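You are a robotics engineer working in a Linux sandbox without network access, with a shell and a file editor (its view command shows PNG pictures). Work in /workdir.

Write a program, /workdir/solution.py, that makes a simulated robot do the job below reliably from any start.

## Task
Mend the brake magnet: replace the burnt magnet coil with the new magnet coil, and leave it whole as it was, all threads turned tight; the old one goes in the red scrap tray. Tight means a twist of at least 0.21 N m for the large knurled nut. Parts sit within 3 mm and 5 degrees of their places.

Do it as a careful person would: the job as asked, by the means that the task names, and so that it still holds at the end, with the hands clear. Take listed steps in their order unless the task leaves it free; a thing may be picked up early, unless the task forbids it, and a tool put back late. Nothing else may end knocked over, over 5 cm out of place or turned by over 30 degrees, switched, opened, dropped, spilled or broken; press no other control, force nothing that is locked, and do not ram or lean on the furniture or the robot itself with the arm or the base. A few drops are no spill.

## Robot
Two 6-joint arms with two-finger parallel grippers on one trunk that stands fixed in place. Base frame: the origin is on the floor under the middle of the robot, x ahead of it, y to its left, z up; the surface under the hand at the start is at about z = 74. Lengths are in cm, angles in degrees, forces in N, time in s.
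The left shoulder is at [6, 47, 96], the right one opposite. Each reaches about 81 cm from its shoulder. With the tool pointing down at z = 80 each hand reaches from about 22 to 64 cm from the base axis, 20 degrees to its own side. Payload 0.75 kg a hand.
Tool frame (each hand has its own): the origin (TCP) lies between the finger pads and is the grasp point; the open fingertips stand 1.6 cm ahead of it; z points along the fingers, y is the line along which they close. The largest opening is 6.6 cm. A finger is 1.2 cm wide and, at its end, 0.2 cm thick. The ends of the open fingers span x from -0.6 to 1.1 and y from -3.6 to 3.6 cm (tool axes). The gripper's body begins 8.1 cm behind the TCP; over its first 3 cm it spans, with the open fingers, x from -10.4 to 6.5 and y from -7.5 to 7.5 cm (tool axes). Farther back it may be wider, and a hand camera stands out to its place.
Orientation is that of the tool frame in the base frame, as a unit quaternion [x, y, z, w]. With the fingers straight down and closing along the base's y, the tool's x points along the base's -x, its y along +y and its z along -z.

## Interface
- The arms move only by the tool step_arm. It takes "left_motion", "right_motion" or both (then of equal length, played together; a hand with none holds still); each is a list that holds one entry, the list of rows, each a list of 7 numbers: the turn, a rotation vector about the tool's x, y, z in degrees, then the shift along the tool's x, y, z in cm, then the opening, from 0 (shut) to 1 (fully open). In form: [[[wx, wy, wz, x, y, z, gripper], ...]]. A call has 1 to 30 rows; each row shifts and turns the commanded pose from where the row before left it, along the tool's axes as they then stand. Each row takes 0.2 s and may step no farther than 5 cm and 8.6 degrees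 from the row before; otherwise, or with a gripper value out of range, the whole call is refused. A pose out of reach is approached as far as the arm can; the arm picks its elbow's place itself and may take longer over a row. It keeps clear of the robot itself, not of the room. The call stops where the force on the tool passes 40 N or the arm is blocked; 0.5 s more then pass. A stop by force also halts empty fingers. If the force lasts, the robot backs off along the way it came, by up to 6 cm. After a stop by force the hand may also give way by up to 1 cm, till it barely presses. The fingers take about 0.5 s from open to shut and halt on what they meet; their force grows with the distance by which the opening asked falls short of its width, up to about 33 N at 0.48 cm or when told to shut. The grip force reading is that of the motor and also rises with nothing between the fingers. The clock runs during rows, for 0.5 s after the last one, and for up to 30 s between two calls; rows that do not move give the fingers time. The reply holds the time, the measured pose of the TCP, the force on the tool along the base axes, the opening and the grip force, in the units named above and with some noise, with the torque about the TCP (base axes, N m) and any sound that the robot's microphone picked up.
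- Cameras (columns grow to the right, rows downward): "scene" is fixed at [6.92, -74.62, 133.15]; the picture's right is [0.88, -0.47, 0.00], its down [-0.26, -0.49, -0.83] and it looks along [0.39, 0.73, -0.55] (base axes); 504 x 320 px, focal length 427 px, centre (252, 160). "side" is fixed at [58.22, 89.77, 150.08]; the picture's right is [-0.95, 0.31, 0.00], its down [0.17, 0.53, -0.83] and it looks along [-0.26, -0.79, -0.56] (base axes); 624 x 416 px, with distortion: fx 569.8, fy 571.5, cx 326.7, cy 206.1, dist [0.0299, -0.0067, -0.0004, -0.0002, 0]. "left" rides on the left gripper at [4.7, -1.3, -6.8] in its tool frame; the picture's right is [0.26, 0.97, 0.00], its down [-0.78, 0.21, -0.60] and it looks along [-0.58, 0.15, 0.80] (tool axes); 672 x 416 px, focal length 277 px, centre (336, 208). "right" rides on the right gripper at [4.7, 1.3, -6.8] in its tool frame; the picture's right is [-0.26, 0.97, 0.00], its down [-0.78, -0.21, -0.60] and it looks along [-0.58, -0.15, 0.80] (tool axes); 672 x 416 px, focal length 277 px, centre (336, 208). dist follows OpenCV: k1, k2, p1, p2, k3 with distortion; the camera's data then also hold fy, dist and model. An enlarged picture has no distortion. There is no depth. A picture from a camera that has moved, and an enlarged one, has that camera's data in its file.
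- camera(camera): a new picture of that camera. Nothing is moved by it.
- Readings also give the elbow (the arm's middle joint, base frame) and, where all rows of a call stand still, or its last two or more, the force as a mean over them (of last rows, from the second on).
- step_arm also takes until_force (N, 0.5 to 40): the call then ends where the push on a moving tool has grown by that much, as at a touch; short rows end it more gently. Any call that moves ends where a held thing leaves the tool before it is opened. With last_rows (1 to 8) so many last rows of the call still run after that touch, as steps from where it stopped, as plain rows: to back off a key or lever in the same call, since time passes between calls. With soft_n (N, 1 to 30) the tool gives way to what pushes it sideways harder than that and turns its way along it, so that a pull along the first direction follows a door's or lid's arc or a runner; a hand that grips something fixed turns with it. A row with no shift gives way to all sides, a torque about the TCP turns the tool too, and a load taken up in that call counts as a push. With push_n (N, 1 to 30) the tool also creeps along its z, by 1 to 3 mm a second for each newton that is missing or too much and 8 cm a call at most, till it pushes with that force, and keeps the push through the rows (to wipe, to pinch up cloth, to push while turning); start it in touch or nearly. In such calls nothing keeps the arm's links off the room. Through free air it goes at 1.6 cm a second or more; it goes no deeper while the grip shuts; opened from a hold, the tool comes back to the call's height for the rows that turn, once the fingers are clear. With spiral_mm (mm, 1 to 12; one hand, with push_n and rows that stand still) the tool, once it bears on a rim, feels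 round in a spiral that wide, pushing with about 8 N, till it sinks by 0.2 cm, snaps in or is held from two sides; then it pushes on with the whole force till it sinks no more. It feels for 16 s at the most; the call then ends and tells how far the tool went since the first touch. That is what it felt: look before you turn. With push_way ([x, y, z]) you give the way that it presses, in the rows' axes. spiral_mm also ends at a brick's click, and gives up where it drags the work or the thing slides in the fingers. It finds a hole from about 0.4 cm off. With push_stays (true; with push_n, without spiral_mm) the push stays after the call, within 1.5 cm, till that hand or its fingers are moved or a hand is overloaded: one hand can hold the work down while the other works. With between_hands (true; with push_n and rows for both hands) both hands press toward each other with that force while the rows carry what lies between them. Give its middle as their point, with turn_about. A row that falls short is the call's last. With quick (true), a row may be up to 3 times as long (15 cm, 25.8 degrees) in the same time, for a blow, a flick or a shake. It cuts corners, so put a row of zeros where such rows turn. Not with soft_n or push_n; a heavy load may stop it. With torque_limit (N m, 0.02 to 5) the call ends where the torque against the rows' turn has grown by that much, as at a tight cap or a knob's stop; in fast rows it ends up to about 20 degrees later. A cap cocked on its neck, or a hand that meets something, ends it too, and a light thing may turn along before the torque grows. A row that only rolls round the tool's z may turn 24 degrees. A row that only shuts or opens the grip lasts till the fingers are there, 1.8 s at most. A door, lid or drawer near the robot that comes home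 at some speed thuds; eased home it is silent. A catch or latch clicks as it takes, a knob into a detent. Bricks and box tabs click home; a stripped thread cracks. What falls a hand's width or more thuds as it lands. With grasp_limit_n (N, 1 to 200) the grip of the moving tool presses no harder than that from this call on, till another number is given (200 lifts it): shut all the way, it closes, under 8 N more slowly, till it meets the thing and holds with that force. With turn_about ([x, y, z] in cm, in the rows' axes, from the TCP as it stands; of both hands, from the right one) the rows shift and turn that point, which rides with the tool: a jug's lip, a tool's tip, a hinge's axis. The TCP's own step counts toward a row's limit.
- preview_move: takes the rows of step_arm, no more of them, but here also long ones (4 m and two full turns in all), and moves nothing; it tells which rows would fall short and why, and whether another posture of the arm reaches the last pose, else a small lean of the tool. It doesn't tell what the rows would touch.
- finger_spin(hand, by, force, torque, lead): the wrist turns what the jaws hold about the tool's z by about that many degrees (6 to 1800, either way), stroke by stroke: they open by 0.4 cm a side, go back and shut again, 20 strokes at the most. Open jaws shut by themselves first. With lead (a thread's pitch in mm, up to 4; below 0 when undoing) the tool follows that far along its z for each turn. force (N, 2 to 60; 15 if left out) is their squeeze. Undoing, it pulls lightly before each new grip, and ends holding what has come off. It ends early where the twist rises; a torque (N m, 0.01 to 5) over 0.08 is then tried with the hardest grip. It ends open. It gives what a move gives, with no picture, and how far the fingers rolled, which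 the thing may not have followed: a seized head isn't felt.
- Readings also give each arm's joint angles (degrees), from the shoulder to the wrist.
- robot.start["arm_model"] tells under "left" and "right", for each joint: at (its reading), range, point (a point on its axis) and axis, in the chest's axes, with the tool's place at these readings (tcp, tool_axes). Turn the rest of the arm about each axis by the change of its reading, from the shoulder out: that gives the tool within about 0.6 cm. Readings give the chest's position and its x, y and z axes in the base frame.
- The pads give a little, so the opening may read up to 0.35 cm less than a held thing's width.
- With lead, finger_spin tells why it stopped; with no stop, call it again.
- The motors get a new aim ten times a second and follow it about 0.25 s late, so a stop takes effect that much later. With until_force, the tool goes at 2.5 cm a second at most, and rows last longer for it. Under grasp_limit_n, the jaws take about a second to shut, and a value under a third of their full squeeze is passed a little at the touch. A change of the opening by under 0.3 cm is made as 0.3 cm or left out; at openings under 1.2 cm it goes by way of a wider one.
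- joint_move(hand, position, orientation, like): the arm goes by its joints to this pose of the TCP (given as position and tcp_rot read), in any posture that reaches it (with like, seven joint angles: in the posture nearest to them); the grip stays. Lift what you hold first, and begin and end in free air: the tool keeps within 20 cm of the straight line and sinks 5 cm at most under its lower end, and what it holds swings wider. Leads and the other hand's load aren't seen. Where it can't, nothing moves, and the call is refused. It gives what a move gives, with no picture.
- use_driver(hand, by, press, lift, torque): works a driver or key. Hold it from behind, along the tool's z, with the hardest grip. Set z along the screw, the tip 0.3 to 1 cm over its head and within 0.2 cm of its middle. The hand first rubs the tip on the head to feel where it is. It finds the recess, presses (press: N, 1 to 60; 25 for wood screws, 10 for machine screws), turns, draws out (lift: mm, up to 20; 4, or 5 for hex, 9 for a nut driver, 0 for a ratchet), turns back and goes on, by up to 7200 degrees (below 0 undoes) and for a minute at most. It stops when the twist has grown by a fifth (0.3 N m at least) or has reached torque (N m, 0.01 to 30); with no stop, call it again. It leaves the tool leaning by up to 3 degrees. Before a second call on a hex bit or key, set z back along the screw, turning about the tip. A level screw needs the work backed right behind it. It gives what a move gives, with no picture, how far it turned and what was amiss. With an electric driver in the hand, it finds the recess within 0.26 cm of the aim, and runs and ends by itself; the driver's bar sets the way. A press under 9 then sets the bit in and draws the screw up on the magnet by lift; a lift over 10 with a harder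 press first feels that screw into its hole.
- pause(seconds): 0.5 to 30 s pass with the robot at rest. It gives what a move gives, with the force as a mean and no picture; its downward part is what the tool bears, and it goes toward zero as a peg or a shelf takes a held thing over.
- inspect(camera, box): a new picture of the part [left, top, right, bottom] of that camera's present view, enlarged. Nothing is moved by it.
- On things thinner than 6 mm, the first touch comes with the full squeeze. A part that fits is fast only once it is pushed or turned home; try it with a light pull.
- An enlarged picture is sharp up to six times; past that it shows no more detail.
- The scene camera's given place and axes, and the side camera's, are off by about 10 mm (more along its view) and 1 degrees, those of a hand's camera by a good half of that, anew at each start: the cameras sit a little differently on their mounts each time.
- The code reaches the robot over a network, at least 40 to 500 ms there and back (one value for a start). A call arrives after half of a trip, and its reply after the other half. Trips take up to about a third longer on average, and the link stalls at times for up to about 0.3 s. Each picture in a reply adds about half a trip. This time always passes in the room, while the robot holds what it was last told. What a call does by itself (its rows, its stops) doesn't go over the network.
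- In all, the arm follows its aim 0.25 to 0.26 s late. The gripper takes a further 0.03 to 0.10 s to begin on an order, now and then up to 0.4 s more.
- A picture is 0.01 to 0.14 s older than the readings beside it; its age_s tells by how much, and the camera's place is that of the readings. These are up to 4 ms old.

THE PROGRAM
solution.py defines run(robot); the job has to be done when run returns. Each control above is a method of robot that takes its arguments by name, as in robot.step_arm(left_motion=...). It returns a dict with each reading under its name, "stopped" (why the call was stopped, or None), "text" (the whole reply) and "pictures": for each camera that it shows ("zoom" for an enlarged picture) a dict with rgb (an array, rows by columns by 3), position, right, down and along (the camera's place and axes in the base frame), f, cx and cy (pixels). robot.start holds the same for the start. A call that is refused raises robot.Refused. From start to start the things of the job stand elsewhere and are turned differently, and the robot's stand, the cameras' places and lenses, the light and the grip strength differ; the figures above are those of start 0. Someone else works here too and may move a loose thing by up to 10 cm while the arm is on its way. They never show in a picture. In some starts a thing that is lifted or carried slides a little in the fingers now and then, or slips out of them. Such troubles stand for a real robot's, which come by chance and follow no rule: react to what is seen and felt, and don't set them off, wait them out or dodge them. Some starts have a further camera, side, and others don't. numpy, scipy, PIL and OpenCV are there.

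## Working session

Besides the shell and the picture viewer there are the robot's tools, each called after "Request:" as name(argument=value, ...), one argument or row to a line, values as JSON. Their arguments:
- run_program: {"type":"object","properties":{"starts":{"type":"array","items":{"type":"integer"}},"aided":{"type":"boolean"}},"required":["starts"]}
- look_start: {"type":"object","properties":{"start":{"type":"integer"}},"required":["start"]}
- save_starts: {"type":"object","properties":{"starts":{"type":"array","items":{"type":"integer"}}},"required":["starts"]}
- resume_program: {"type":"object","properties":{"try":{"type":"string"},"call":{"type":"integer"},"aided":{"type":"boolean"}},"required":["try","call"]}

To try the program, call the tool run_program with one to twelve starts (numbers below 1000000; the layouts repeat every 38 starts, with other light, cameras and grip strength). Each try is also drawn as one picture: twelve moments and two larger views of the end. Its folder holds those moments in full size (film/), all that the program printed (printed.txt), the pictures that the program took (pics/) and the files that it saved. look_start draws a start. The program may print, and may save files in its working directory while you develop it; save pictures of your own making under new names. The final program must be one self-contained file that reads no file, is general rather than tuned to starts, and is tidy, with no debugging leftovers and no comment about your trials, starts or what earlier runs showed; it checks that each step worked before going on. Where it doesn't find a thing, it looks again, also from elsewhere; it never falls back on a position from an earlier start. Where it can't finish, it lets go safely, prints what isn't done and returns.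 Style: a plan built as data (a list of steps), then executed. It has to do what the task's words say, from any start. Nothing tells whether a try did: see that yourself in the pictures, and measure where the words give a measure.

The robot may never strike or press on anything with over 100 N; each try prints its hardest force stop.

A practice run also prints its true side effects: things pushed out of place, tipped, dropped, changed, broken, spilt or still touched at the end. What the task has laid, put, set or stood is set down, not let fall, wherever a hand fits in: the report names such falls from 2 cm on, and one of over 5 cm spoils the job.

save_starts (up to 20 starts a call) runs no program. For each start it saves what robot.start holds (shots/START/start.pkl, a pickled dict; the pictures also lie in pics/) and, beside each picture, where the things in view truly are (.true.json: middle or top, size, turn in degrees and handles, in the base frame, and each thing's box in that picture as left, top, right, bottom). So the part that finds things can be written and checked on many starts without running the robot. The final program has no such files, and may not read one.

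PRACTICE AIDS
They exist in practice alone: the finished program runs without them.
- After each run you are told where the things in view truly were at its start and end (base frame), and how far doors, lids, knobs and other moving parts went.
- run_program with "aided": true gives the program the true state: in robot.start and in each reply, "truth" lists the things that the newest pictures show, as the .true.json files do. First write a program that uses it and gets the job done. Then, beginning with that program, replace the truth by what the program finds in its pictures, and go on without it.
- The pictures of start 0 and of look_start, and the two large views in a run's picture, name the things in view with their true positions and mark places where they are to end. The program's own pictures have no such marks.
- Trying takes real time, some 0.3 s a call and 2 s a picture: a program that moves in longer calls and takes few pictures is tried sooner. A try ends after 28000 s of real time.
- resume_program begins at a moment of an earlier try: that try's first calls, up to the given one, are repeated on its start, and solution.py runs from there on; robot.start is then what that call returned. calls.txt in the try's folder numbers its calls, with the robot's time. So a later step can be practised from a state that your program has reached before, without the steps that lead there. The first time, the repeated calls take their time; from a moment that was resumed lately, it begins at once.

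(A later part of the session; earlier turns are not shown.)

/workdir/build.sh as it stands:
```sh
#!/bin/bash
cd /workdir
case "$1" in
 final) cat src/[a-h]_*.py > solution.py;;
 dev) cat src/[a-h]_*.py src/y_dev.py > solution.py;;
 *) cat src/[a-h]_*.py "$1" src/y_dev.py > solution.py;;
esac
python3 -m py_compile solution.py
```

```bash
cd /workdir && cat src/g_plan.py src/h_work.py
```

```text
# ---------------------------------------------------------------- planning a move

DETOUR = 12  # the effort that a stop on the bench is worth
TILT_EFFORTS = {0: 0, 12: 5, 24: 10, 78: 42, 90: 40, 102: 42}  # of leaving a part to right itself, or on its side


@dataclass
class Leg:
    """One carry of a part by one arm."""
    arm: Arm
    part: Part
    pinch: Pinch
    hold: np.ndarray  # the part's pose in the tool frame
    turn: np.ndarray  # a turn of the part that leaves it as it is, and from which that hold counts
    place: object
    spot: np.ndarray = None  # a pose on the bench, if that is the place


def spins(degrees):
    return np.array([upright(0, 0, 0, angle * DEG) for angle in degrees])


class Planner:
    """Chooses arms, grips and places for a part, by the effort that they take."""

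    def __init__(self, scene, part):
        self.scene, self.part = scene, part
        self.source = FRAME if part in scene.seated else BENCH
        scene.bench.chart(scene.known(part))

    def grips(self, at_frame):
        """The ways to grip the part: (pinch, hold)."""
        part = self.part
        if at_frame:
            pinches, leans = part.pinches[:1], np.arange(0, 0.85 * part.most_lean, 7 * DEG)
        else:
            pinches, leans = part.pinches, np.arange(-180, 180, 7.5) * DEG
        return [(pinch, pinch.hold(yaw, lean)) for pinch in pinches
                for yaw in ([0] if part.round and not pinch.by_ends else [0, np.pi])
                for lean in ([0] if pinch.by_ends else leans)]

    def efforts(self, arm, pinch, hold, poses, place):
        tools = poses @ inv(hold)
        if place is FRAME:
            blocks_view = self.part is PLATE and hold[0, 0] > 0
            return arm.strain(tools, STUD_TOP + 0.4 - self.part.seat, self.part.weight) + 5 * blocks_view
        one_finger_low = np.maximum(abs(tools[:, 2, 1]) - 0.15, 0)
        return (arm.strain(tools, 3, self.part.weight) + self.scene.bench.cramp(tools, pinch.opening)
                + 100 * one_finger_low + self.part.pinches.index(pinch))

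    def taking(self, arm, pinch, hold):
        """The least effort to take the part with a grip, and the turn that gives it."""
        part = self.part
        turns = spins(ANY_TURN if part.round and self.source is BENCH else part.play)
        if part.two_sided and part in self.scene.strays:
            turns = np.r_[turns, pose(np.multiply(part.middle, 2), (np.pi, 0, 0)) @ turns]
        efforts = self.efforts(arm, pinch, hold, self.scene.pose_of(part) @ turns, self.source)
        return efforts.min(), turns[efforts.argmin()]

    def putting(self, arm, pinch, hold, place, spot=None):
        """The least effort to put the part in a place with a grip, and its pose there."""
        part, extra = self.part, 0
        if place is FRAME:
            poses = lifted(self.scene.at[FRAME], part.seat) @ spins(part.play)
        elif place is TRAY:
            poses = lifted(self.scene.at[TRAY], TRAY_FLOOR) @ spins(ANY_TURN)
        else:
            tilts = {side * tilt for tilt in TILT_EFFORTS for side in (-1, 1) if tilt < 45 or 90 in part.rests}
            poses = np.concatenate([spot @ spins(ANY_TURN) @ part.resting(tilt) for tilt in tilts])
            extra = np.repeat([TILT_EFFORTS[abs(tilt)] for tilt in tilts], len(ANY_TURN))
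        efforts = self.efforts(arm, pinch, hold, poses, place) + extra
        return efforts.min(), poses[efforts.argmin()]

    def table(self, effort, grips, *arguments):
        return np.array([[effort(arm, *grip, *arguments)[0] for grip in grips] for arm in self.scene.arms])

    def best(self, efforts, grips, *destination):
        row, column = np.unravel_index(efforts.argmin(), efforts.shape)
        if efforts.min() > 1.5 * BARRED:
            raise Trouble(f"no hand gets at the {self.part.name}")
        arm, grip = self.scene.arms[row], grips[column]
        return Leg(arm, self.part, *grip, self.taking(arm, *grip)[1], *destination)

    def to_bench(self, *next_arm):
        """A leg to a free spot that suits the arm that takes the part, and the next one."""
        grips = self.grips(self.source is FRAME)
        takes = self.table(self.taking, grips)
        taker, fair = self.scene.arms[takes.min(1).argmin()], takes.min(0) < takes.min() + 60
        spot = self.scene.bench.free_spot({taker, *next_arm}, self.scene.at[FRAME][:2, 3])
        grips = list(compress(grips, fair))
        return self.best(takes[:, fair] + self.table(self.putting, grips, BENCH, spot), grips, BENCH, spot)

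    def next_leg(self, place):
        """Straight to the place where that is easy enough, else by way of the bench."""
        if place is BENCH:
            return self.to_bench()
        grips = self.grips(FRAME in (self.source, place))
        takes, puts = self.table(self.taking, grips), self.table(self.putting, grips, place)
        stray, seated = self.part in self.scene.strays, self.source is FRAME
        detour = (takes.min() if seated else min(takes.min(), DETOUR)) + DETOUR + puts.min()
        if stray or detour < (takes + puts).min():
            leg = self.to_bench(self.scene.arms[puts.min(1).argmin()])
            if stray or seated or norm((leg.spot - self.scene.at[self.part])[:2, 3]) > 5:
                return leg
        return self.best(takes + puts, grips, place)


# ---------------------------------------------------------------- the work

STROKE = 2 * MOST_TWIST
STROKE_RISE = PITCH * STROKE / (2 * np.pi)
TIGHT, AMPLE = 0.28, 0.36  # N m; over what is asked, as the reading holds some friction


class Job(Scene):
    def move(self, part, place):
        """Brings a part to a place, leg by leg, and starts again from where it is after any trouble."""
        troubled = False
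        for _ in range(14):
            try:
                if troubled:
                    self.recover(part)
                troubled = False
                leg = Planner(self, part).next_leg(place)
                if self.take(leg):
                    self.put(leg.arm, leg.place, leg.spot)
                    if leg.place is place and part not in self.strays:
                        return
            except Trouble as trouble:
                print(f"Trying again: {trouble}")
                troubled = True
        raise Trouble(f"the {part.name} did not get to its place")

    def recover(self, part):
        """Gets the hands empty, and finds the part anew."""
        self.let_go()
        self.active.doubt_offsets()
        near, frame = self.active.tool[:2, 3], self.at[FRAME][:2, 3]
        if norm(near - frame) < 12:
            self.approach(self.active, FRAME, tool_pose((*frame, BENCH_Z + 14), self.active.bearing(frame)))
        self.forget(part)
        self.find(part, near)

    def let_go(self):
        """Sets down what a hand holds, else opens it."""
        arm = next((arm for arm in self.arms if arm.held), self.active)
        self.use(arm)
        if arm.loaded:
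            self.bench.chart(self.known())
            self.put(arm, BENCH, self.bench.free_spot([arm], arm.tool[:2, 3]))
        else:
            self.release(arm)

    # ------------------------------------------------------------ taking and putting

    def take(self, leg):
        """Grips a part and lifts it clear; tells False where it first had to be found elsewhere."""
        def grasp(height=0.0):
            return lifted(self.pose_of(part) @ leg.turn, height) @ inv(leg.hold)

        arm, part, base = leg.arm, leg.part, self.base_of(leg.part)
        if not self.approach(arm, base, grasp()):
            return False
        clear = max(3, part.points(self.pose_of(part))[:, 2].max() + 0.7 - moved(grasp(), (0, 0, TIP))[2])
        arm.grip = leg.pinch.opening / FULL_OPENING
        arm.go(grasp(clear))
        self.sight(arm, base)
        arm.settle(grasp(clear), 0.25)
        if base is FRAME and part is NUT:
            self.unscrew(arm)
        elif norm(arm.settle(grasp(), 0.1)) > 0.5:
            raise Trouble(f"the fingers do not get round the {part.name}")
        else:
            arm.set_opening(0)
        if not arm.grips(leg.pinch):
            raise Trouble(f"the fingers missed the {part.name}")
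        arm.held, arm.pinch, arm.hold = part, leg.pinch, leg.hold
        start, rise = arm.tool, 2
        if base is FRAME or part in self.strays:
            rise = max(1, BENCH_Z + STUD_TOP + 1.2 - part.points(start @ leg.hold)[:, 2].min())
        self.forget(part)
        arm.go(*(lifted(start, height) for height in np.linspace(0.3, rise, 4)), pace=1, learn=False)
        arm.settle(lifted(start, rise), 0.5, tries=2)
        self.check_grip(arm)
        return True

    def put(self, arm, place, spot):
        """Brings the held part to its place, lets go and checks that it is there."""
        def aim():
            effort, at = planner.putting(arm, arm.pinch, arm.hold, place, spot)
            if effort > BARRED and place is not BENCH:
                raise Trouble(f"the {part.name} can't be brought to the {place.name} as it is held")
            return at

        part, planner = arm.held, Planner(self, arm.held)
        rise = STUD_TOP - part.seat if place is FRAME else 0
        if place is not BENCH and not any(self.approach(arm, place, lifted(aim(), rise) @ inv(arm.hold))
                                          for _ in range(3)):
            raise Trouble(f"the {place.name} does not stay in its place")
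        if place is FRAME:
            self.mount(arm, part, yaw_of(aim()) - yaw_of(self.at[FRAME]))
        else:
            self.set_down(arm, part, aim)

    def set_down(self, arm, part, aim):
        """Leaves the held part on a level top, at the pose that aim gives for the present hold."""
        for _ in range(2):
            at, before = aim(), arm.hold
            arm.travel(lifted(at, 3.5) @ inv(before))
            self.look_at_hold(arm)
            if norm(turn_of(arm.hold @ inv(before))) < 10 * DEG:
                break
        arm.settle(lifted(at, 0.8) @ inv(arm.hold), 0.3, tries=3)
        if not self.lower(arm, at, wriggle=()) and self.shortfall(arm, at) > 1:
            self.bench.clutter[norm(GRID - at[:2, 3], axis=-1) < 3] = self.shortfall(arm, at)
        left = arm.tool @ arm.hold
        self.release(arm)
        if tilt_of(at) > DEG:
            self.find(part, at[:2, 3])
        else:
            self.at[part] = upright(*left[:2, 3], at[2, 3], yaw_of(left))
            self.sight(arm, part)

    def mount(self, arm, part, turn):
        """Lines the held part up over the stud and brings it home."""
        def goal(height):
            off_axis = norm(moved(arm.hold, part.middle)[:2]) if part is NUT else 0
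            if np.pi - tilt_of(arm.hold) > part.most_lean or off_axis > 0.45:
                raise Trouble(f"the {part.name} sits askew in the fingers")
            return lifted(spun(self.at[FRAME], turn), height) @ inv(arm.hold)

        self.sight(arm, FRAME)
        arm.go(goal(STUD_TOP + 1.5))
        if part is NUT:
            back = MOST_TWIST + arm.twist
            arm.roll(-back, 0)
            turn += back
        depths = np.linspace(STUD_TOP - 0.7, part.seat, 2 if part is PLATE else 5)
        for _ in range(4):
            arm.settle(goal(STUD_TOP + 0.9), 0.2)
            self.sight(arm, FRAME, again=True)
            arm.settle(goal(STUD_TOP + 0.35), 0.05)
            if (self.screw_on(arm, goal(STUD_TOP)) if part is NUT
                    else all(self.lower(arm, goal(depth) @ arm.hold) for depth in depths)):
                break
            arm.go(lifted(arm.tool, 0.5), goal(STUD_TOP + 1.5), pace=1, learn=False)
            arm.go(arm.beside(goal(STUD_TOP)))
            self.sight(arm, FRAME)
            arm.go(goal(STUD_TOP + 1.5))
        else:
            raise Trouble(f"the {part.name} does not go onto the stud")
        self.seated[part] = part.seat
        self.release(arm)
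        self.check_seat(arm, part)

    def shortfall(self, arm, at):
        """How far the held part is above a pose."""
        return (arm.tool @ arm.hold)[2, 3] - at[2, 3]

    def lower(self, arm, at, wriggle=(0.12, 0.24, 0.36)):
        """Lowers the held part till it is as deep as a pose, feeling round in circles where it catches."""
        def push(beyond):
            arm.go(lifted(at, -beyond) @ inv(arm.hold), pace=0.6, learn=False)

        push(0.2)
        if self.shortfall(arm, at) > 0.3:
            self.look_at_hold(arm)
            push(0.45)
        for radius in wriggle:
            caught = self.shortfall(arm, at)
            if caught > 0.35:
                arm.go(*(pose((*radius * heading(angle), caught)) @ spun(at, 10 * DEG * radius * np.sin(1.5 * angle))
                         @ inv(arm.hold) for angle in np.arange(16) * np.pi / 4), learn=False, press=6)
                if self.shortfall(arm, at) < caught - 0.15:
                    push(0.3)
        self.check_grip(arm)
        return self.shortfall(arm, at) < 0.4

    def release(self, arm):
        arm.held = None
        arm.set_opening(arm.opening + 1.7)
        arm.go(lifted(arm.tool, 2.5), lifted(arm.tool, 5.5), pace=1.5)

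    # ------------------------------------------------------------ the thread

    def regrip(self, arm, twist):
        """Opens, rolls to a twist and centres on the nut, keeping the fingertips well over the plate."""
        pinch = NUT.pinches[0]
        arm.roll(twist - arm.twist, pinch.width + 1.3, rise=1.8)
        position = moved(self.at[FRAME], np.add(pinch.point, (0, 0, max(self.seated[NUT], NUT.seat + 0.35))))
        miss = arm.settle(tool_pose(position, yaw_of(arm.tool) + np.pi), 0.15, slack=0.2)
        if norm(miss[:2]) > 0.45 or miss[2] > 0.7:
            raise Trouble("the fingers do not get round the nut")

    def turn_nut(self, arm, angle, **options):
        """Turns the nut between the fingers; tells whether a torque limit ended that."""
        resisted = arm.roll(angle, 0, **options)
        if not arm.grips(NUT.pinches[0]):
            raise Trouble("the nut is not in the fingers")
        return resisted

    def comes_off(self, arm):
        """Pulls on the nut till it either follows or resists."""
        start = arm.tool
        for pull in (0.7, 1.3, 1.9, 2.5):
            arm.go(lifted(start, pull), learn=False)
            rise = arm.tool[2, 3] - start[2, 3]
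            if rise > 0.6:
                return True
            if rise < 0.25 and arm.pull > 13:
                break
        return False

    def unscrew(self, arm):
        for _ in range(16):
            self.regrip(arm, MOST_TWIST)
            self.turn_nut(arm, -STROKE)
            self.seated[NUT] = min(self.seated[NUT] + STROKE_RISE, STUD_TOP)
            if self.seated[NUT] > STUD_TOP - 0.25 and self.comes_off(arm):
                return
        raise Trouble("the nut does not come off")

    def screw_on(self, arm, goal):
        """Starts the nut on its thread and turns it tight; tells False where the thread didn't take."""
        arm.go(lifted(goal, -0.35), pace=0.6, learn=False)
        self.turn_nut(arm, STROKE)
        if self.comes_off(arm):
            arm.roll(-STROKE, 0)
            return False
        arm.held, self.seated[NUT] = None, STUD_TOP - 0.15
        for _ in range(16):
            self.seated[NUT] = max(self.seated[NUT] - STROKE_RISE, NUT.seat)
            pace = 12 * DEG if self.seated[NUT] < NUT.seat + 0.25 else 23 * DEG
            try:
                self.regrip(arm, -MOST_TWIST)
                if self.turn_nut(arm, STROKE, pace=pace, torque_limit=0.15) and self.bears_twist(arm):
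                    return True
            except Trouble as trouble:
                print(f"Trying again: {trouble}")
                self.release(arm)
                self.sight(arm, FRAME)
        raise Trouble("the nut does not get tight")

    def bears_twist(self, arm):
        """Turns the nut on in small steps from a fresh grip; tells whether it then holds against the twist."""
        self.regrip(arm, 0)
        most = 0
        for _ in range(6):
            self.turn_nut(arm, 4 * DEG)
            arm.play([STILL] * 4)
            most = max(most, arm.torque)
            if most > AMPLE:
                break
        return most > TIGHT


PLAN = [
    ("look over the bench", Job.survey),
    ("take off the nut", Job.move, NUT, BENCH),
    ("take off the yoke plate", Job.move, PLATE, BENCH),
    ("put the burnt coil in the scrap tray", Job.move, BURNT_COIL, TRAY),
    ("fit the new coil", Job.move, NEW_COIL, FRAME),
    ("refit the yoke plate", Job.move, PLATE, FRAME),
    ("screw the nut on tight", Job.move, NUT, FRAME),
    ("take the hands clear", Job.withdraw),
]


def run(robot):
    job = Job(robot)
    for index, (title, action, *arguments) in enumerate(PLAN):
        try:
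            action(job, *arguments)
        except (Trouble, Missing, robot.Refused) as reason:
            print(f"Stopped: {reason}. Not done: " + "; ".join(step[0] for step in PLAN[index:]))
            for last_act in (job.let_go, job.withdraw):
                with suppress(Trouble, Missing, robot.Refused):
                    last_act()
            return
        print("Done:", title)
```

```bash
cd /workdir && cat src/y_dev.py; cat pr.sh; ls runs | tail -20; ./build.sh dev
```

```text
# ---------------------------------------------------------------- dev wrapper
import pickle as _pickle, traceback as _tb, builtins as _bi
np.set_printoptions(precision=2, suppress=True, linewidth=200, sign=' ')
RESUME = globals().get('RESUME')
_quiet = [False]; _key = []
def print(*a, **k):
    if not _quiet[0]:
        _bi.print(*a, **k); t = ' '.join(map(str, a))
        if t.startswith(('Trying', 'Stopped', '   [', '   REF')) or 'twists' in t: _key.append(t)
class _Logger:
    def __init__(s, robot):
        s._r = robot; s.Refused = robot.Refused; s.old = []
        s.start = robot.start
        if RESUME:
            s.old = _pickle.load(open(f'/workdir/runs/{RESUME[0]}/log.pkl', 'rb'))[:RESUME[1] + 1]; s.start = s.old[0][2]; _quiet[0] = True
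        s.log = [('start', {}, s.start)]; s.truth = {t['name']: t for t in s.start.get('truth', [])}
    def __getattr__(s, name):
        def call(**k):
            if len(s.log) < len(s.old):
                n, _, r = s.old[len(s.log)]
                assert n == name, f'replay diverged at {len(s.log)}: {n} vs {name}'
                s.log.append(s.old[len(s.log)]); s.truth.update({t['name']: t for t in r.get('truth', [])})
                _quiet[0] = len(s.log) < len(s.old)
                if 'refused' in r: raise s.Refused(r['refused'])
                return r
            try: r = getattr(s._r, name)(**k)
            except s.Refused as e:
                s.log.append((name, k, {'refused': str(e)})); print('   REFUSED', name, e); raise
            s.log.append((name, k, r)); s.truth.update({t['name']: t for t in r.get('truth', [])})
            extra = [l for l in r.get('text', '').split('\n') if not l.startswith(('time:', 'stops so far', 'left_', 'right_', 'chest', 'left joints', 'right joints', 'taken')) and 'it has an f' not in l]
            if extra or r.get('stopped'): print(f'   [{len(s.log)-1} {name} t={r.get("time")}]', (r.get('stopped') or '')[:90], [e[:150] for e in extra if e != r.get('stopped')])
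            return r
        return call
_L = [None]
_NAMES = {'magnet frame': 'brake magnet frame', 'scrap tray': 'red scrap tray', 'knurled nut': 'large knurled nut', 'yoke plate': 'yoke plate', 'new coil': 'new magnet coil', 'burnt coil': 'burnt magnet coil'}
def _now():
    lg = _L[0]; return f'{len(lg.log)-1}@{next((e[2]["time"] for e in lg.log[::-1] if "time" in e[2]), 0):.0f}'
def _hook(cls, name, text):
    f = getattr(cls, name, None)
    if f is None: return
    def g(*a, **k):
        try: r = f(*a, **k)
        except Trouble as e:
            if not getattr(e, 'said', 0): e.said = 1; print(_now(), '!!', name, e)
            raise
        t = text(r, *a)
        if t: print(_now(), name, t)
        return r
    setattr(cls, name, g)
def _rel(j, a):
    if not a.held: return ''
    m = inv(j.at[FRAME]) @ a.tool @ a.hold
    return f'rel {m[:3,3]} tilt {tilt_of(m)/DEG:.1f} yaw {yaw_of(m)/DEG:.1f}'
def _true(p):
    t = _L[0].truth.get(_NAMES[p.name]); return f'T{t["centre"]} {t["yaw"]} {t["tilt"]}' if t else ''
if 'Job' in globals():
    _fit = [None]
    _j = View.judged
    def _s(v, f, *a, **k): _fit[0] = f; return _j(v, f, *a, **k)
    View.judged = _s
    _se = View.search
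    def _s2(v, *a): _fit[0] = f = _se(v, *a); return f
    View.search = _s2
    _m = lambda: f'm{_fit[0].match:.2f}/{_fit[0].merit:.2f}/{_fit[0].points}'
    _ps = lambda j, b: f'{moved(j.pose_of(b), b.middle if b is not FRAME else (0,0,0))} y{yaw_of(j.pose_of(b))/DEG:.1f} t{tilt_of(j.pose_of(b))/DEG:.0f}' + (f' STRAY {j.strays[b]}' if b in j.strays else f' SEATED {j.seated[b]:.2f}' if b in j.seated else '')
    _hook(Scene, 'confirm', lambda r, j, v, b, *a: f'{b.name} {v.arm.name[0]} {r} {_m()} {_ps(j, b)} {_true(b)}' if j.bench or (not r and _fit[0].points > 60) else '')
    _hook(Scene, 'spot', lambda r, j, v, b, p, *t: f'{b.name} {v.arm.name[0]} {r} {_m()} ' + (f'{_ps(j, b)} {_true(b)}' if r else f'at {p} {_true(b)}'))
    _lean = lambda h: np.arctan2(h[0, 2], -h[2, 2]) / DEG
    _hook(Scene, 'check_hold', lambda r, j, v: v.arm.held and f'{v.arm.hold[:3,3]} lean {_lean(v.arm.hold):.1f} {_rel(j, v.arm)} {_true(v.arm.held)}')
    _hook(Planner, 'next_leg', lambda r, j, pl: f'===== {r.part.name} > {getattr(r.place, "name", r.place)} {r.arm.name} pinch {r.part.pinches.index(r.pinch)} lean {_lean(r.hold):.0f} turn {yaw_of(r.turn)/DEG:.0f} efforts {j.taking(r.arm, r.pinch, r.hold)[0]:.1f} {j.putting(r.arm, r.pinch, r.hold, r.place, r.spot)[0]:.1f} tilt {tilt_of(j.putting(r.arm, r.pinch, r.hold, r.place, r.spot)[1])/DEG:.0f} {"" if r.spot is None else r.spot[:2,3]}')
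    _hook(Job, 'lower', lambda r, j, a, g, *x: f'{r} to {g[2,3]-74:.2f} {_rel(j, a)}')
    _hook(Scene, 'check_seat', lambda r, j, a, p: f'{_m()} {_fit[0].x[:3]} {_fit[0].x[3:]/DEG} {_true(p)}')
    _hook(Job, 'bears_twist', lambda r, j, a: f'{r} seated {j.seated[NUT]:.2f} w {a.opening} twists ' + str(np.array([e[2][a.name + '_ft_torque'][2] for e in _L[0].log[-12:] if a.name + '_ft_torque' in e[2]])))
    _hook(Arm, 'draw_in', lambda r, a: f'{a.tool[:3,3]} q {a.joints/DEG} burden {a.burden(a.tool, 5):.0f}')
    _hook(Job, 'comes_off', lambda r, j, a: f'{r} z {a.tool[2,3]:.2f}')
    _hook(Arm, 'settle', lambda r, a, g, w, *x: f'{w} miss {r}' if w <= .05 or norm(r[:2]) > w or abs(r[2]) > w + .15 else '')
_run = run
def run(robot):
    lg = _L[0] = _Logger(robot)
    try: _run(lg)
    except Exception: open('crash.txt', 'w').write(_tb.format_exc()); _key.append('CRASH ' + _tb.format_exc()[-180:])
    finally:
        _pickle.dump(lg.log, open('log.pkl', 'wb'))
        _bi.print(' ' * 600)
        for l in _key[-6:]: _bi.print(l[:200])
#!/bin/bash
# pr.sh run_start from to : printed lines whose call number is in range
awk -v lo=${2:-0} -v hi=${3:-99999} '{ if (match($0,/^[0-9]+@/)) n=substr($0,1,RLENGTH-1)+0; else if (match($0,/^   \[[0-9]+/)) n=substr($0,5,RLENGTH-4)+0; if ($0 ~ /^ *$/) exit; if (n>=lo && n<=hi) print }' /workdir/runs/$1/printed.txt | grep -v "\]  \['stops so far" | cut -c1-${4:-190}
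024_start11
024_start18
025_start18
025_start28
025_start35
025_start9
026_start11
026_start18
026_start35
026_start37
027_start11
027_start18
027_start35
027_start37
028_start11
029_start11
029_start24
029_start35
029_start37
030_start24
```

Request:
run_program(
  starts=[56,44,55,63,72,47],
  aided=true,
)

```text
start 56: the program ran to its end; ended at 493 s after 242 calls; force stops 0; side effects: none; picture: runs/031_start56/film.png
truly, at the start (base frame, cm): brake magnet frame middle [42.3, -10.2, 78.7], turned -91.0 degrees; new magnet coil middle [39.8, 6.4, 76.5], turned 71.0 degrees; yoke plate middle [43.8, -10.2, 81.8], turned -91.0 degrees; large knurled nut middle [42.3, -10.2, 83.4], turned -91.0 degrees; burnt magnet coil middle [42.3, -10.2, 78.7], turned -91.0 degrees; scrap top [39.5, 22.0, 74.4], turned -90.0 degrees; red scrap tray middle [39.5, 22.0, 75.5], turned -90.0 degrees; leaflet middle [60.4, -6.1, 87.3], turned -91.0 degrees; magnet wire reel middle [63.5, -51.0, 79.8], turned 0.0 degrees
truly, at the end (base frame, cm): brake magnet frame middle [42.3, -10.2, 78.7], turned -91.0 degrees; new magnet coil middle [42.3, -10.3, 78.7], turned 11.0 degrees; yoke plate middle [43.8, -10.2, 81.8], turned -91.0 degrees; large knurled nut middle [42.3, -10.2, 83.4], turned 180.0 degrees; burnt magnet coil middle [39.5, 21.8, 76.9], turned -56.0 degrees; scrap top [39.5, 22.0, 74.4], turned -90.0 degrees; red scrap tray middle [39.5, 22.0, 75.5], turned -90.0 degrees
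74/0.74/107 [ 39.64 -26.83  75.27] y44.7 t0 T[39.9, -27.1, 75.0] 64.0 0
185@371 confirm knurled nut r True m0.86/0.86/105 [ 39.61 -26.86  75.27] y44.7 t0 T[39.9, -27.1, 75.0] 64.0 0
192@381 check_hold [-0.01  0.    2.18] lean 0.4 rel [ 4.41 -4.4  11.4 ] tilt 0.4 yaw 44.8 T[46.6, -14.6, 86.4] 64.0 0
192@381 confirm magnet frame r True m0.63/0.63/477 [41.94 -9.65 74.  ] y-1.7 t0 T[42.3, -10.2, 78.7] -91.0 0
193@381 check_hold [ 0.   -0.    2.17] lean 0.3 rel [ 4.38 -4.4  11.44] tilt 0.6 yaw 45.5 T[46.6, -14.6, 86.4] 64.0 0
193@381 confirm magnet frame r True m0.53/0.53/478 [41.95 -9.54 74.  ] y-1.5 t0 T[42.3, -10.2, 78.7] -91.0 0
197@388 check_hold [-0.   -0.    2.21] lean 0.2 rel [  0.05   0.01  10.37] tilt 0.3 yaw -157.6 T[42.4, -10.0, 85.3] -135.0 1
197@388 confirm magnet frame r True m0.74/0.74/272 [41.88 -9.81 74.  ] y-1.2 t0 T[42.3, -10.2, 78.7] -91.0 0
202@395 settle 0.05 miss [-0.02 -0.   -0.1 ]
205@401 comes_off False z 85.53
   [226 step_arm t=471.1] stopped in row 10 (right hand): the torque grew by the amount asked; the commanded pose is []
238@486 bears_twist True seated 8.45 w 2.98 twists [-0.05  0.    0.02  0.01  0.14  0.11 -0.02  0.02  0.31  0.28  0.55  0.49]
241@489 confirm magnet frame r True m0.59/0.59/637 [41.85 -9.91 74.  ] y-1.0 t0 T[42.3, -10.2, 78.7] -91.0 0
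241@489 check_seat m0.90/0.90/105 [-0.04 -0.02  0.08] [ 0.68  0.04  0.  ] T[42.3, -10.2, 83.4] 180.0 0
Done: screw the nut on tight
Done: take the hands clear
                                                                                                                                                                                                                                                                                                                                                                                                                                                                                                                                                                                                                        
   [152 step_arm t=317.3] stopped in row 4 (right hand): the held thing left the tool; the commanded pose is now the []
Trying again: stopped in row 4 (right hand): the held thing left the tool
   [226 step_arm t=471.1] stopped in row 10 (right hand): the torque grew by the amount asked; the commanded pose is []
238@486 bears_twist True seated 8.45 w 2.98 twists [-0.05  0.    0.02  0.01  0.14  0.11 -0.02  0.02  0.31  0.28  0.55  0.49]

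start 44: the program ran to its end; ended at 506 s after 226 calls; force stops 0; side effects: none; picture: runs/031_start44/film.png
truly, at the start (base frame, cm): brake magnet frame middle [38.0, -18.2, 78.7], turned -53.0 degrees; new magnet coil middle [52.9, -10.2, 76.5], turned 170.0 degrees; yoke plate middle [39.2, -17.3, 81.8], turned -53.0 degrees; large knurled nut middle [38.0, -18.2, 83.4], turned -53.0 degrees; burnt magnet coil middle [38.0, -18.2, 78.7], turned -53.0 degrees; scrap top [44.5, 22.0, 74.4], turned -90.0 degrees; red scrap tray middle [44.5, 22.0, 75.5], turned -90.0 degrees; leaflet middle [68.3, -5.0, 87.3], turned -90.0 degrees
truly, at the end (base frame, cm): brake magnet frame middle [38.0, -18.2, 78.7], turned -53.0 degrees; new magnet coil middle [38.0, -18.2, 78.7], turned -171.0 degrees; yoke plate middle [39.1, -17.3, 81.8], turned -54.0 degrees; large knurled nut middle [38.0, -18.2, 83.4], turned 145.0 degrees; burnt magnet coil middle [44.8, 21.8, 76.9], turned -7.0 degrees; scrap top [44.5, 22.0, 74.4], turned -90.0 degrees; red scrap tray middle [44.5, 22.0, 75.5], turned -90.0 degrees
 next_leg ===== knurled nut > magnet frame right pinch 0 lean -0 turn 15 efforts 0.0 0.1 tilt 0 
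174@386 confirm knurled nut r True m0.76/0.76/107 [ 54.89 -35.39  75.27] y-0.0 t0 T[54.9, -35.3, 75.0] -12.0 0
176@389 confirm knurled nut r True m0.85/0.85/106 [ 54.94 -35.4   75.27] y-0.0 t0 T[54.9, -35.3, 75.0] -12.0 0
183@400 check_hold [-0.02  0.    2.13] lean 0.4 rel [-0.1  -5.9  11.67] tilt 0.9 yaw 0.3 T[41.7, -22.9, 86.7] 10.0 1
183@400 confirm magnet frame r True m0.74/0.74/446 [ 37.88 -18.17  74.  ] y37.6 t0 T[38.0, -18.2, 78.7] -53.0 0
184@400 check_hold [ 0.01  0.    2.1 ] lean -0.0 rel [ 0.19 -6.04 11.67] tilt 0.8 yaw 0.2 T[41.6, -22.9, 86.6] 10.0 1
184@400 confirm magnet frame r True m0.64/0.64/445 [ 37.89 -18.15  74.  ] y37.7 t0 T[38.0, -18.2, 78.7] -53.0 0
188@407 check_hold [ 0.01  0.    2.11] lean -0.0 rel [ 0.02 -0.09 10.53] tilt 0.1 yaw 158.9 T[37.9, -18.3, 85.6] 169.0 1
188@407 confirm magnet frame r True m0.68/0.68/347 [ 38.   -18.02  74.  ] y37.6 t0 T[38.0, -18.2, 78.7] -53.0 0
190@411 settle 0.05 miss [ 0.03 -0.02  0.  ]
193@417 comes_off False z 85.34
   [215 step_arm t=489.4] stopped in row 6 (right hand): the torque grew by the amount asked; the commanded pose is  []
222@499 bears_twist True seated 8.45 w 2.98 twists [ 0.02 -0.01 -0.02  0.   -0.19  0.01 -0.08  0.05  0.17  0.15  0.44  0.43]
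225@503 confirm magnet frame r True m0.59/0.59/654 [ 38.14 -18.14  74.  ] y37.8 t0 T[38.0, -18.2, 78.7] -53.0 0
225@503 check_seat m0.86/0.86/106 [-0.02 -0.02  0.11] [ 0.43 -0.25 -0.  ] T[38.0, -18.2, 83.4] 145.0 0
Done: screw the nut on tight
Done: take the hands clear
                                                                                                                                                                                                                                                                                                                                                                                                                                                                                                                                                                                                                        
Trying again: the knurled nut is not where it was
   [215 step_arm t=489.4] stopped in row 6 (right hand): the torque grew by the amount asked; the commanded pose is  []
222@499 bears_twist True seated 8.45 w 2.98 twists [ 0.02 -0.01 -0.02  0.   -0.19  0.01 -0.08  0.05  0.17  0.15  0.44  0.43]

start 55: the program ran to its end; ended at 485 s after 223 calls; force stops 0; side effects: none; picture: runs/031_start55/film.png
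truly, at the start (base frame, cm): brake magnet frame middle [45.1, -2.8, 78.7], turned -78.0 degrees; new magnet coil middle [41.3, -24.2, 76.5], turned 34.0 degrees; yoke plate middle [46.6, -2.4, 81.8], turned -78.0 degrees; large knurled nut middle [45.1, -2.8, 83.4], turned -78.0 degrees; burnt magnet coil middle [45.1, -2.8, 78.7], turned -78.0 degrees; scrap top [44.5, 32.0, 74.4], turned -90.0 degrees; red scrap tray middle [44.5, 32.0, 75.5], turned -90.0 degrees; leaflet middle [64.6, -6.5, 87.3], turned -94.0 degrees
truly, at the end (base frame, cm): brake magnet frame middle [45.1, -2.8, 78.7], turned -78.0 degrees; new magnet coil middle [45.1, -2.7, 78.7], turned -4.0 degrees; yoke plate middle [46.6, -2.4, 81.8], turned -78.0 degrees; large knurled nut middle [45.1, -2.8, 83.4], turned -165.0 degrees; burnt magnet coil middle [44.7, 31.9, 76.9], turned -9.0 degrees; scrap top [44.5, 32.0, 74.4], turned -90.0 degrees; red scrap tray middle [44.5, 32.0, 75.5], turned -90.0 degrees
 turn 0 efforts 0.0 10.0 tilt 0 
169@357 confirm knurled nut r True m0.81/0.81/106 [ 48.62 -36.14  75.27] y14.9 t0 T[48.5, -36.2, 75.0] 39.0 0
171@359 confirm knurled nut r True m0.76/0.76/106 [ 48.45 -36.24  75.27] y14.9 t0 T[48.5, -36.2, 75.0] 39.0 0
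179@372 check_hold [ 0.01 -0.01  2.11] lean 1.1 rel [ 3.06 -5.12 11.28] tilt 3.0 yaw 30.2 T[49.2, -7.1, 86.3] 66.0 2
179@372 confirm magnet frame r True m0.74/0.74/518 [45.2  -2.51 74.  ] y12.0 t0 T[45.1, -2.8, 78.7] -78.0 0
180@372 check_hold [ 0.04 -0.    2.08] lean 0.9 rel [ 3.08 -5.15 11.28] tilt 2.9 yaw 30.2 T[49.2, -7.0, 86.4] 66.0 2
180@372 confirm magnet frame r True m0.66/0.66/519 [45.2  -2.53 74.  ] y12.1 t0 T[45.1, -2.8, 78.7] -78.0 0
185@385 check_hold [ 0.05 -0.    2.08] lean 0.7 rel [-0.01 -0.13 10.2 ] tilt 1.7 yaw -168.6 T[45.1, -2.8, 85.4] -132.0 2
185@385 confirm magnet frame r True m0.79/0.79/280 [45.19 -2.56 74.  ] y12.2 t0 T[45.1, -2.8, 78.7] -78.0 0
189@390 settle 0.05 miss [-0.04 -0.02  0.  ]
193@398 comes_off False z 85.34
195@403 settle 0.15 miss [ 0.08 -0.03  0.33]
201@423 settle 0.15 miss [-0.04 -0.16 -0.31]
207@443 settle 0.15 miss [-0.15 -0.04 -0.12]
   [214 step_arm t=469.5] stopped in row 8 (right hand): the torque grew by the amount asked; the commanded pose is  []
219@477 bears_twist True seated 8.45 w 3.0 twists [ 0.05  0.    0.05  0.06  0.02 -0.03 -0.03  0.02 -0.03  0.    0.47  0.41]
222@480 confirm magnet frame r True m0.67/0.67/673 [45.23 -2.56 74.  ] y12.2 t0 T[45.1, -2.8, 78.7] -78.0 0
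222@480 check_seat m0.92/0.92/106 [-0.05 -0.08  0.02] [ 0.58 -0.67 -0.  ] T[45.1, -2.8, 83.4] -165.0 0
Done: screw the nut on tight
Done: take the hands clear
                                                                                                                                                                                                                                                                                                                                                                                                                                                                                                                                                                                                                        
   [214 step_arm t=469.5] stopped in row 8 (right hand): the torque grew by the amount asked; the commanded pose is  []
219@477 bears_twist True seated 8.45 w 3.0 twists [ 0.05  0.    0.05  0.06  0.02 -0.03 -0.03  0.02 -0.03  0.    0.47  0.41]

start 63: the program ran to its end; ended at 475 s after 238 calls; force stops 0; side effects: none; picture: runs/031_start63/film.png
truly, at the start (base frame, cm): brake magnet frame middle [47.1, 9.4, 78.7], turned -69.0 degrees; new magnet coil middle [52.0, -7.2, 76.5], turned 126.0 degrees; yoke plate middle [48.5, 10.0, 81.8], turned -69.0 degrees; large knurled nut middle [47.1, 9.4, 83.4], turned -69.0 degrees; burnt magnet coil middle [47.1, 9.4, 78.7], turned -69.0 degrees; scrap top [44.5, 32.0, 74.4], turned -90.0 degrees; red scrap tray middle [44.5, 32.0, 75.5], turned -90.0 degrees; leaflet middle [67.9, 6.4, 87.3], turned -90.0 degrees; tied wire hank middle [67.6, 49.0, 74.6], turned -110.0 degrees
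truly, at the end (base frame, cm): brake magnet frame middle [47.1, 9.4, 78.7], turned -69.0 degrees; new magnet coil middle [47.0, 9.4, 78.7], turned -162.0 degrees; yoke plate middle [48.4, 10.0, 81.8], turned -69.0 degrees; large knurled nut middle [47.1, 9.4, 83.4], turned -143.0 degrees; burnt magnet coil middle [44.4, 32.0, 76.9], turned -85.0 degrees; scrap top [44.5, 32.0, 74.4], turned -90.0 degrees; red scrap tray middle [44.5, 32.0, 75.5], turned -90.0 degrees
plate
176@345 next_leg ===== knurled nut > magnet frame left pinch 0 lean -0 turn 0 efforts 0.0 0.1 tilt 0 
178@350 confirm knurled nut l True m0.71/0.71/106 [35.39 -0.87 75.27] y-59.9 t0 T[33.5, -1.3, 75.0] 66.0 0
180@352 confirm knurled nut l True m0.83/0.83/105 [35.35 -0.89 75.27] y-59.9 t0 T[33.5, -1.3, 75.0] 66.0 0
187@363 check_hold [-0.13  0.01  1.92] lean 1.1 rel [  5.46   2.85  11.49] tilt 1.2 yaw -59.9 T[51.1, 14.1, 86.4] 89.0 0
187@363 confirm magnet frame l True m0.66/0.66/460 [ 48.67   9.95  74.  ] y22.5 t0 T[47.1, 9.4, 78.7] -69.0 0
188@363 check_hold [-0.11  0.01  1.9 ] lean 0.8 rel [  5.45   2.84  11.51] tilt 0.6 yaw -59.8 T[51.1, 14.1, 86.3] 89.0 0
188@363 confirm magnet frame l True m0.58/0.58/464 [ 48.68   9.89  74.  ] y22.5 t0 T[47.1, 9.4, 78.7] -69.0 0
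193@371 check_hold [-0.11 -0.    1.9 ] lean 1.0 rel [  0.16   0.1   10.14] tilt 0.3 yaw 91.9 T[47.2, 9.6, 85.2] -120.0 1
193@371 confirm magnet frame l True m0.53/0.53/357 [ 48.5    9.87  74.  ] y22.3 t0 T[47.1, 9.4, 78.7] -69.0 0
199@378 settle 0.05 miss [ 0.09  0.1  -0.04]
202@385 comes_off False z 85.26
   [226 step_arm t=456.8] stopped in row 10 (left hand): the torque grew by the amount asked; the commanded pose is  []
234@467 bears_twist True seated 8.45 w 3.05 twists [ 0.03  0.03 -0.03 -0.17  0.04  0.04 -0.05  0.    0.4   0.36  0.54  0.42]
237@470 confirm magnet frame l True m0.55/0.55/641 [ 48.48   9.94  74.  ] y22.2 t0 T[47.1, 9.4, 78.7] -69.0 0
237@470 check_seat m0.89/0.89/105 [ 0.04 -0.03  0.08] [ 0.04  0.13  0.  ] T[47.1, 9.4, 83.4] -143.0 0
Done: screw the nut on tight
Done: take the hands clear
                                                                                                                                                                                                                                                                                                                                                                                                                                                                                                                                                                                                                        
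Trying again: the yoke plate is not where it was
   [226 step_arm t=456.8] stopped in row 10 (left hand): the torque grew by the amount asked; the commanded pose is  []
234@467 bears_twist True seated 8.45 w 3.05 twists [ 0.03  0.03 -0.03 -0.17  0.04  0.04 -0.05  0.    0.4   0.36  0.54  0.42]

start 72: the program ran to its end; ended at 510 s after 213 calls; force stops 0; side effects: none; picture: runs/031_start72/film.png
truly, at the start (base frame, cm): brake magnet frame middle [39.2, -13.5, 78.7], turned -89.0 degrees; new magnet coil middle [50.5, -12.5, 76.5], turned -146.0 degrees; yoke plate middle [40.8, -13.5, 81.8], turned -89.0 degrees; large knurled nut middle [39.2, -13.5, 83.4], turned -89.0 degrees; burnt magnet coil middle [39.2, -13.5, 78.7], turned -89.0 degrees; scrap top [44.5, 12.0, 74.4], turned -90.0 degrees; red scrap tray middle [44.5, 12.0, 75.5], turned -90.0 degrees; leaflet middle [68.1, -9.6, 87.3], turned -90.0 degrees
truly, at the end (base frame, cm): brake magnet frame middle [39.2, -13.5, 78.7], turned -89.0 degrees; new magnet coil middle [39.2, -13.4, 78.7], turned -164.0 degrees; yoke plate middle [40.8, -13.4, 81.8], turned -90.0 degrees; large knurled nut middle [39.2, -13.5, 83.4], turned -55.0 degrees; burnt magnet coil middle [44.6, 11.9, 76.9], turned -38.0 degrees; scrap top [44.5, 12.0, 74.4], turned -90.0 degrees; red scrap tray middle [44.5, 12.0, 75.5], turned -90.0 degrees
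13.4, 81.8] -90.0 0
Done: refit the yoke plate
158@370 next_leg ===== knurled nut > magnet frame right pinch 0 lean -0 turn 0 efforts 0.0 0.0 tilt 0 
160@375 confirm knurled nut r True m0.81/0.81/107 [ 38.7  -29.08  75.27] y30.0 t0 T[38.5, -30.2, 75.0] 152.0 0
162@378 confirm knurled nut r True m0.83/0.83/105 [ 38.54 -29.22  75.27] y30.0 t0 T[38.5, -30.2, 75.0] 152.0 0
170@393 check_hold [ 0.    0.01  2.09] lean 1.0 rel [-4.18  4.24 11.58] tilt 1.0 yaw 45.0 T[35.0, -9.2, 86.7] 169.0 0
170@393 confirm magnet frame r True m0.70/0.70/477 [ 38.94 -12.34  74.  ] y2.3 t0 T[39.2, -13.5, 78.7] -89.0 0
171@393 check_hold [ 0.01  0.01  2.07] lean 0.9 rel [-4.14  4.19 11.65] tilt 0.9 yaw 44.8 T[35.0, -9.3, 86.6] 169.0 0
171@393 confirm magnet frame r True m0.71/0.71/479 [ 39.04 -12.31  74.  ] y2.2 t0 T[39.2, -13.5, 78.7] -89.0 0
175@403 check_hold [ 0.02  0.01  2.07] lean 0.5 rel [-0.01 -0.04 10.22] tilt 0.1 yaw -160.7 T[39.2, -13.4, 85.2] -36.0 1
175@403 confirm magnet frame r True m0.81/0.81/195 [ 39.02 -12.35  74.  ] y2.3 t0 T[39.2, -13.5, 78.7] -89.0 0
177@407 settle 0.05 miss [-0.02 -0.05 -0.02]
180@414 comes_off False z 85.40
   [201 step_arm t=488.7] stopped in row 7 (right hand): the torque grew by the amount asked; the commanded pose is  []
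209@502 bears_twist True seated 8.45 w 3.09 twists [-0.02  0.09 -0.04 -0.26 -0.01  0.01  0.02 -0.01  0.39  0.29  0.46  0.45]
212@506 confirm magnet frame r True m0.66/0.66/628 [ 39.01 -12.31  74.  ] y2.2 t0 T[39.2, -13.5, 78.7] -89.0 0
212@506 check_seat m0.90/0.90/105 [-0.08 -0.08  0.09] [ 0.02  0.34  0.  ] T[39.2, -13.5, 83.4] -55.0 0
Done: screw the nut on tight
Done: take the hands clear
                                                                                                                                                                                                                                                                                                                                                                                                                                                                                                                                                                                                                        
   [201 step_arm t=488.7] stopped in row 7 (right hand): the torque grew by the amount asked; the commanded pose is  []
209@502 bears_twist True seated 8.45 w 3.09 twists [-0.02  0.09 -0.04 -0.26 -0.01  0.01  0.02 -0.01  0.39  0.29  0.46  0.45]

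start 47: the program ran to its end; ended at 987 s after 411 calls; force stops 1, the hardest at 40 N; side effects: none; picture: runs/031_start47/film.png
truly, at the start (base frame, cm): brake magnet frame middle [42.6, -3.1, 78.7], turned -62.0 degrees; new magnet coil middle [36.8, 14.3, 76.5], turned -33.0 degrees; yoke plate middle [44.0, -2.4, 81.8], turned -62.0 degrees; large knurled nut middle [42.6, -3.1, 83.4], turned -62.0 degrees; burnt magnet coil middle [42.6, -3.1, 78.7], turned -62.0 degrees; scrap top [39.5, 32.0, 74.4], turned -90.0 degrees; leaflet middle [62.7, 2.7, 87.3], turned -89.0 degrees; red scrap tray middle [39.5, 32.0, 75.5], turned -90.0 degrees
truly, at the end (base frame, cm): brake magnet frame middle [42.0, -3.0, 78.7], turned -58.0 degrees; new magnet coil middle [42.0, -3.1, 78.7], turned 67.0 degrees; yoke plate middle [43.3, -2.3, 81.8], turned -58.0 degrees; large knurled nut middle [42.0, -3.0, 83.4], turned -176.0 degrees; burnt magnet coil middle [39.5, 31.9, 76.9], turned -25.0 degrees; scrap top [39.5, 32.0, 74.4], turned -90.0 degrees; red scrap tray middle [39.5, 32.0, 75.5], turned -90.0 degrees
yaw 172.5 T[44.7, -8.5, 85.2] -156.0 1
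359@859 confirm magnet frame r True m0.68/0.68/463 [41.94 -3.2  74.  ] y32.9 t0 T[42.0, -3.0, 78.7] -58.0 0
362@864 check_hold [ 0.15 -0.03  3.17] lean 1.0 rel [  0.05   0.15  10.58] tilt 0.7 yaw 172.7 T[41.8, -3.0, 85.4] -156.0 1
362@864 confirm magnet frame r True m0.83/0.83/188 [42.07 -3.36 74.  ] y33.1 t0 T[42.0, -3.0, 78.7] -58.0 0
368@873 settle 0.05 miss [ 0.08  0.1   0.24]
371@879 comes_off False z 86.42
   [392 step_arm t=955.6] stopped in row 7 (right hand): the torque grew by the amount asked; the commanded pose is  []
407@978 bears_twist True seated 8.45 w 3.02 twists [ 0.06  0.    0.16  0.11  0.25  0.22  0.31  0.18  0.39  0.3   0.49  0.42]
   [408 step_arm t=979.8]  ["right hand out of reach, approached as far as the arm can: row 1 (row 1: the arm can't take that pose from this posture; short by 0.0 cm and 3.0 degre"]
410@982 confirm magnet frame r True m0.65/0.65/509 [41.94 -3.38 74.  ] y32.8 t0 T[42.0, -3.0, 78.7] -58.0 0
410@982 check_seat m0.88/0.88/97 [ 0.02  0.08  0.14] [-0.89  0.34 -0.  ] T[42.0, -3.0, 83.4] -176.0 0
Done: screw the nut on tight
Done: take the hands clear
                                                                                                                                                                                                                                                                                                                                                                                                                                                                                                                                                                                                                        
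Trying again: stopped in row 4 (left hand): the force on the tool passed its limit at 40 N (the readings are from after the stop)
   [317 step_arm t=768.3] stopped in row 3 (right hand): the held thing left the tool; the commanded pose is now the []
Trying again: stopped in row 3 (right hand): the held thing left the tool
   [392 step_arm t=955.6] stopped in row 7 (right hand): the torque grew by the amount asked; the commanded pose is  []
407@978 bears_twist True seated 8.45 w 3.02 twists [ 0.06  0.    0.16  0.11  0.25  0.22  0.31  0.18  0.39  0.3   0.49  0.42]
   [408 step_arm t=979.8]  ["right hand out of reach, approached as far as the arm can: row 1 (row 1: the arm can't take that pose from this posture; short by 0.0 cm and 3.0 degre"]
```

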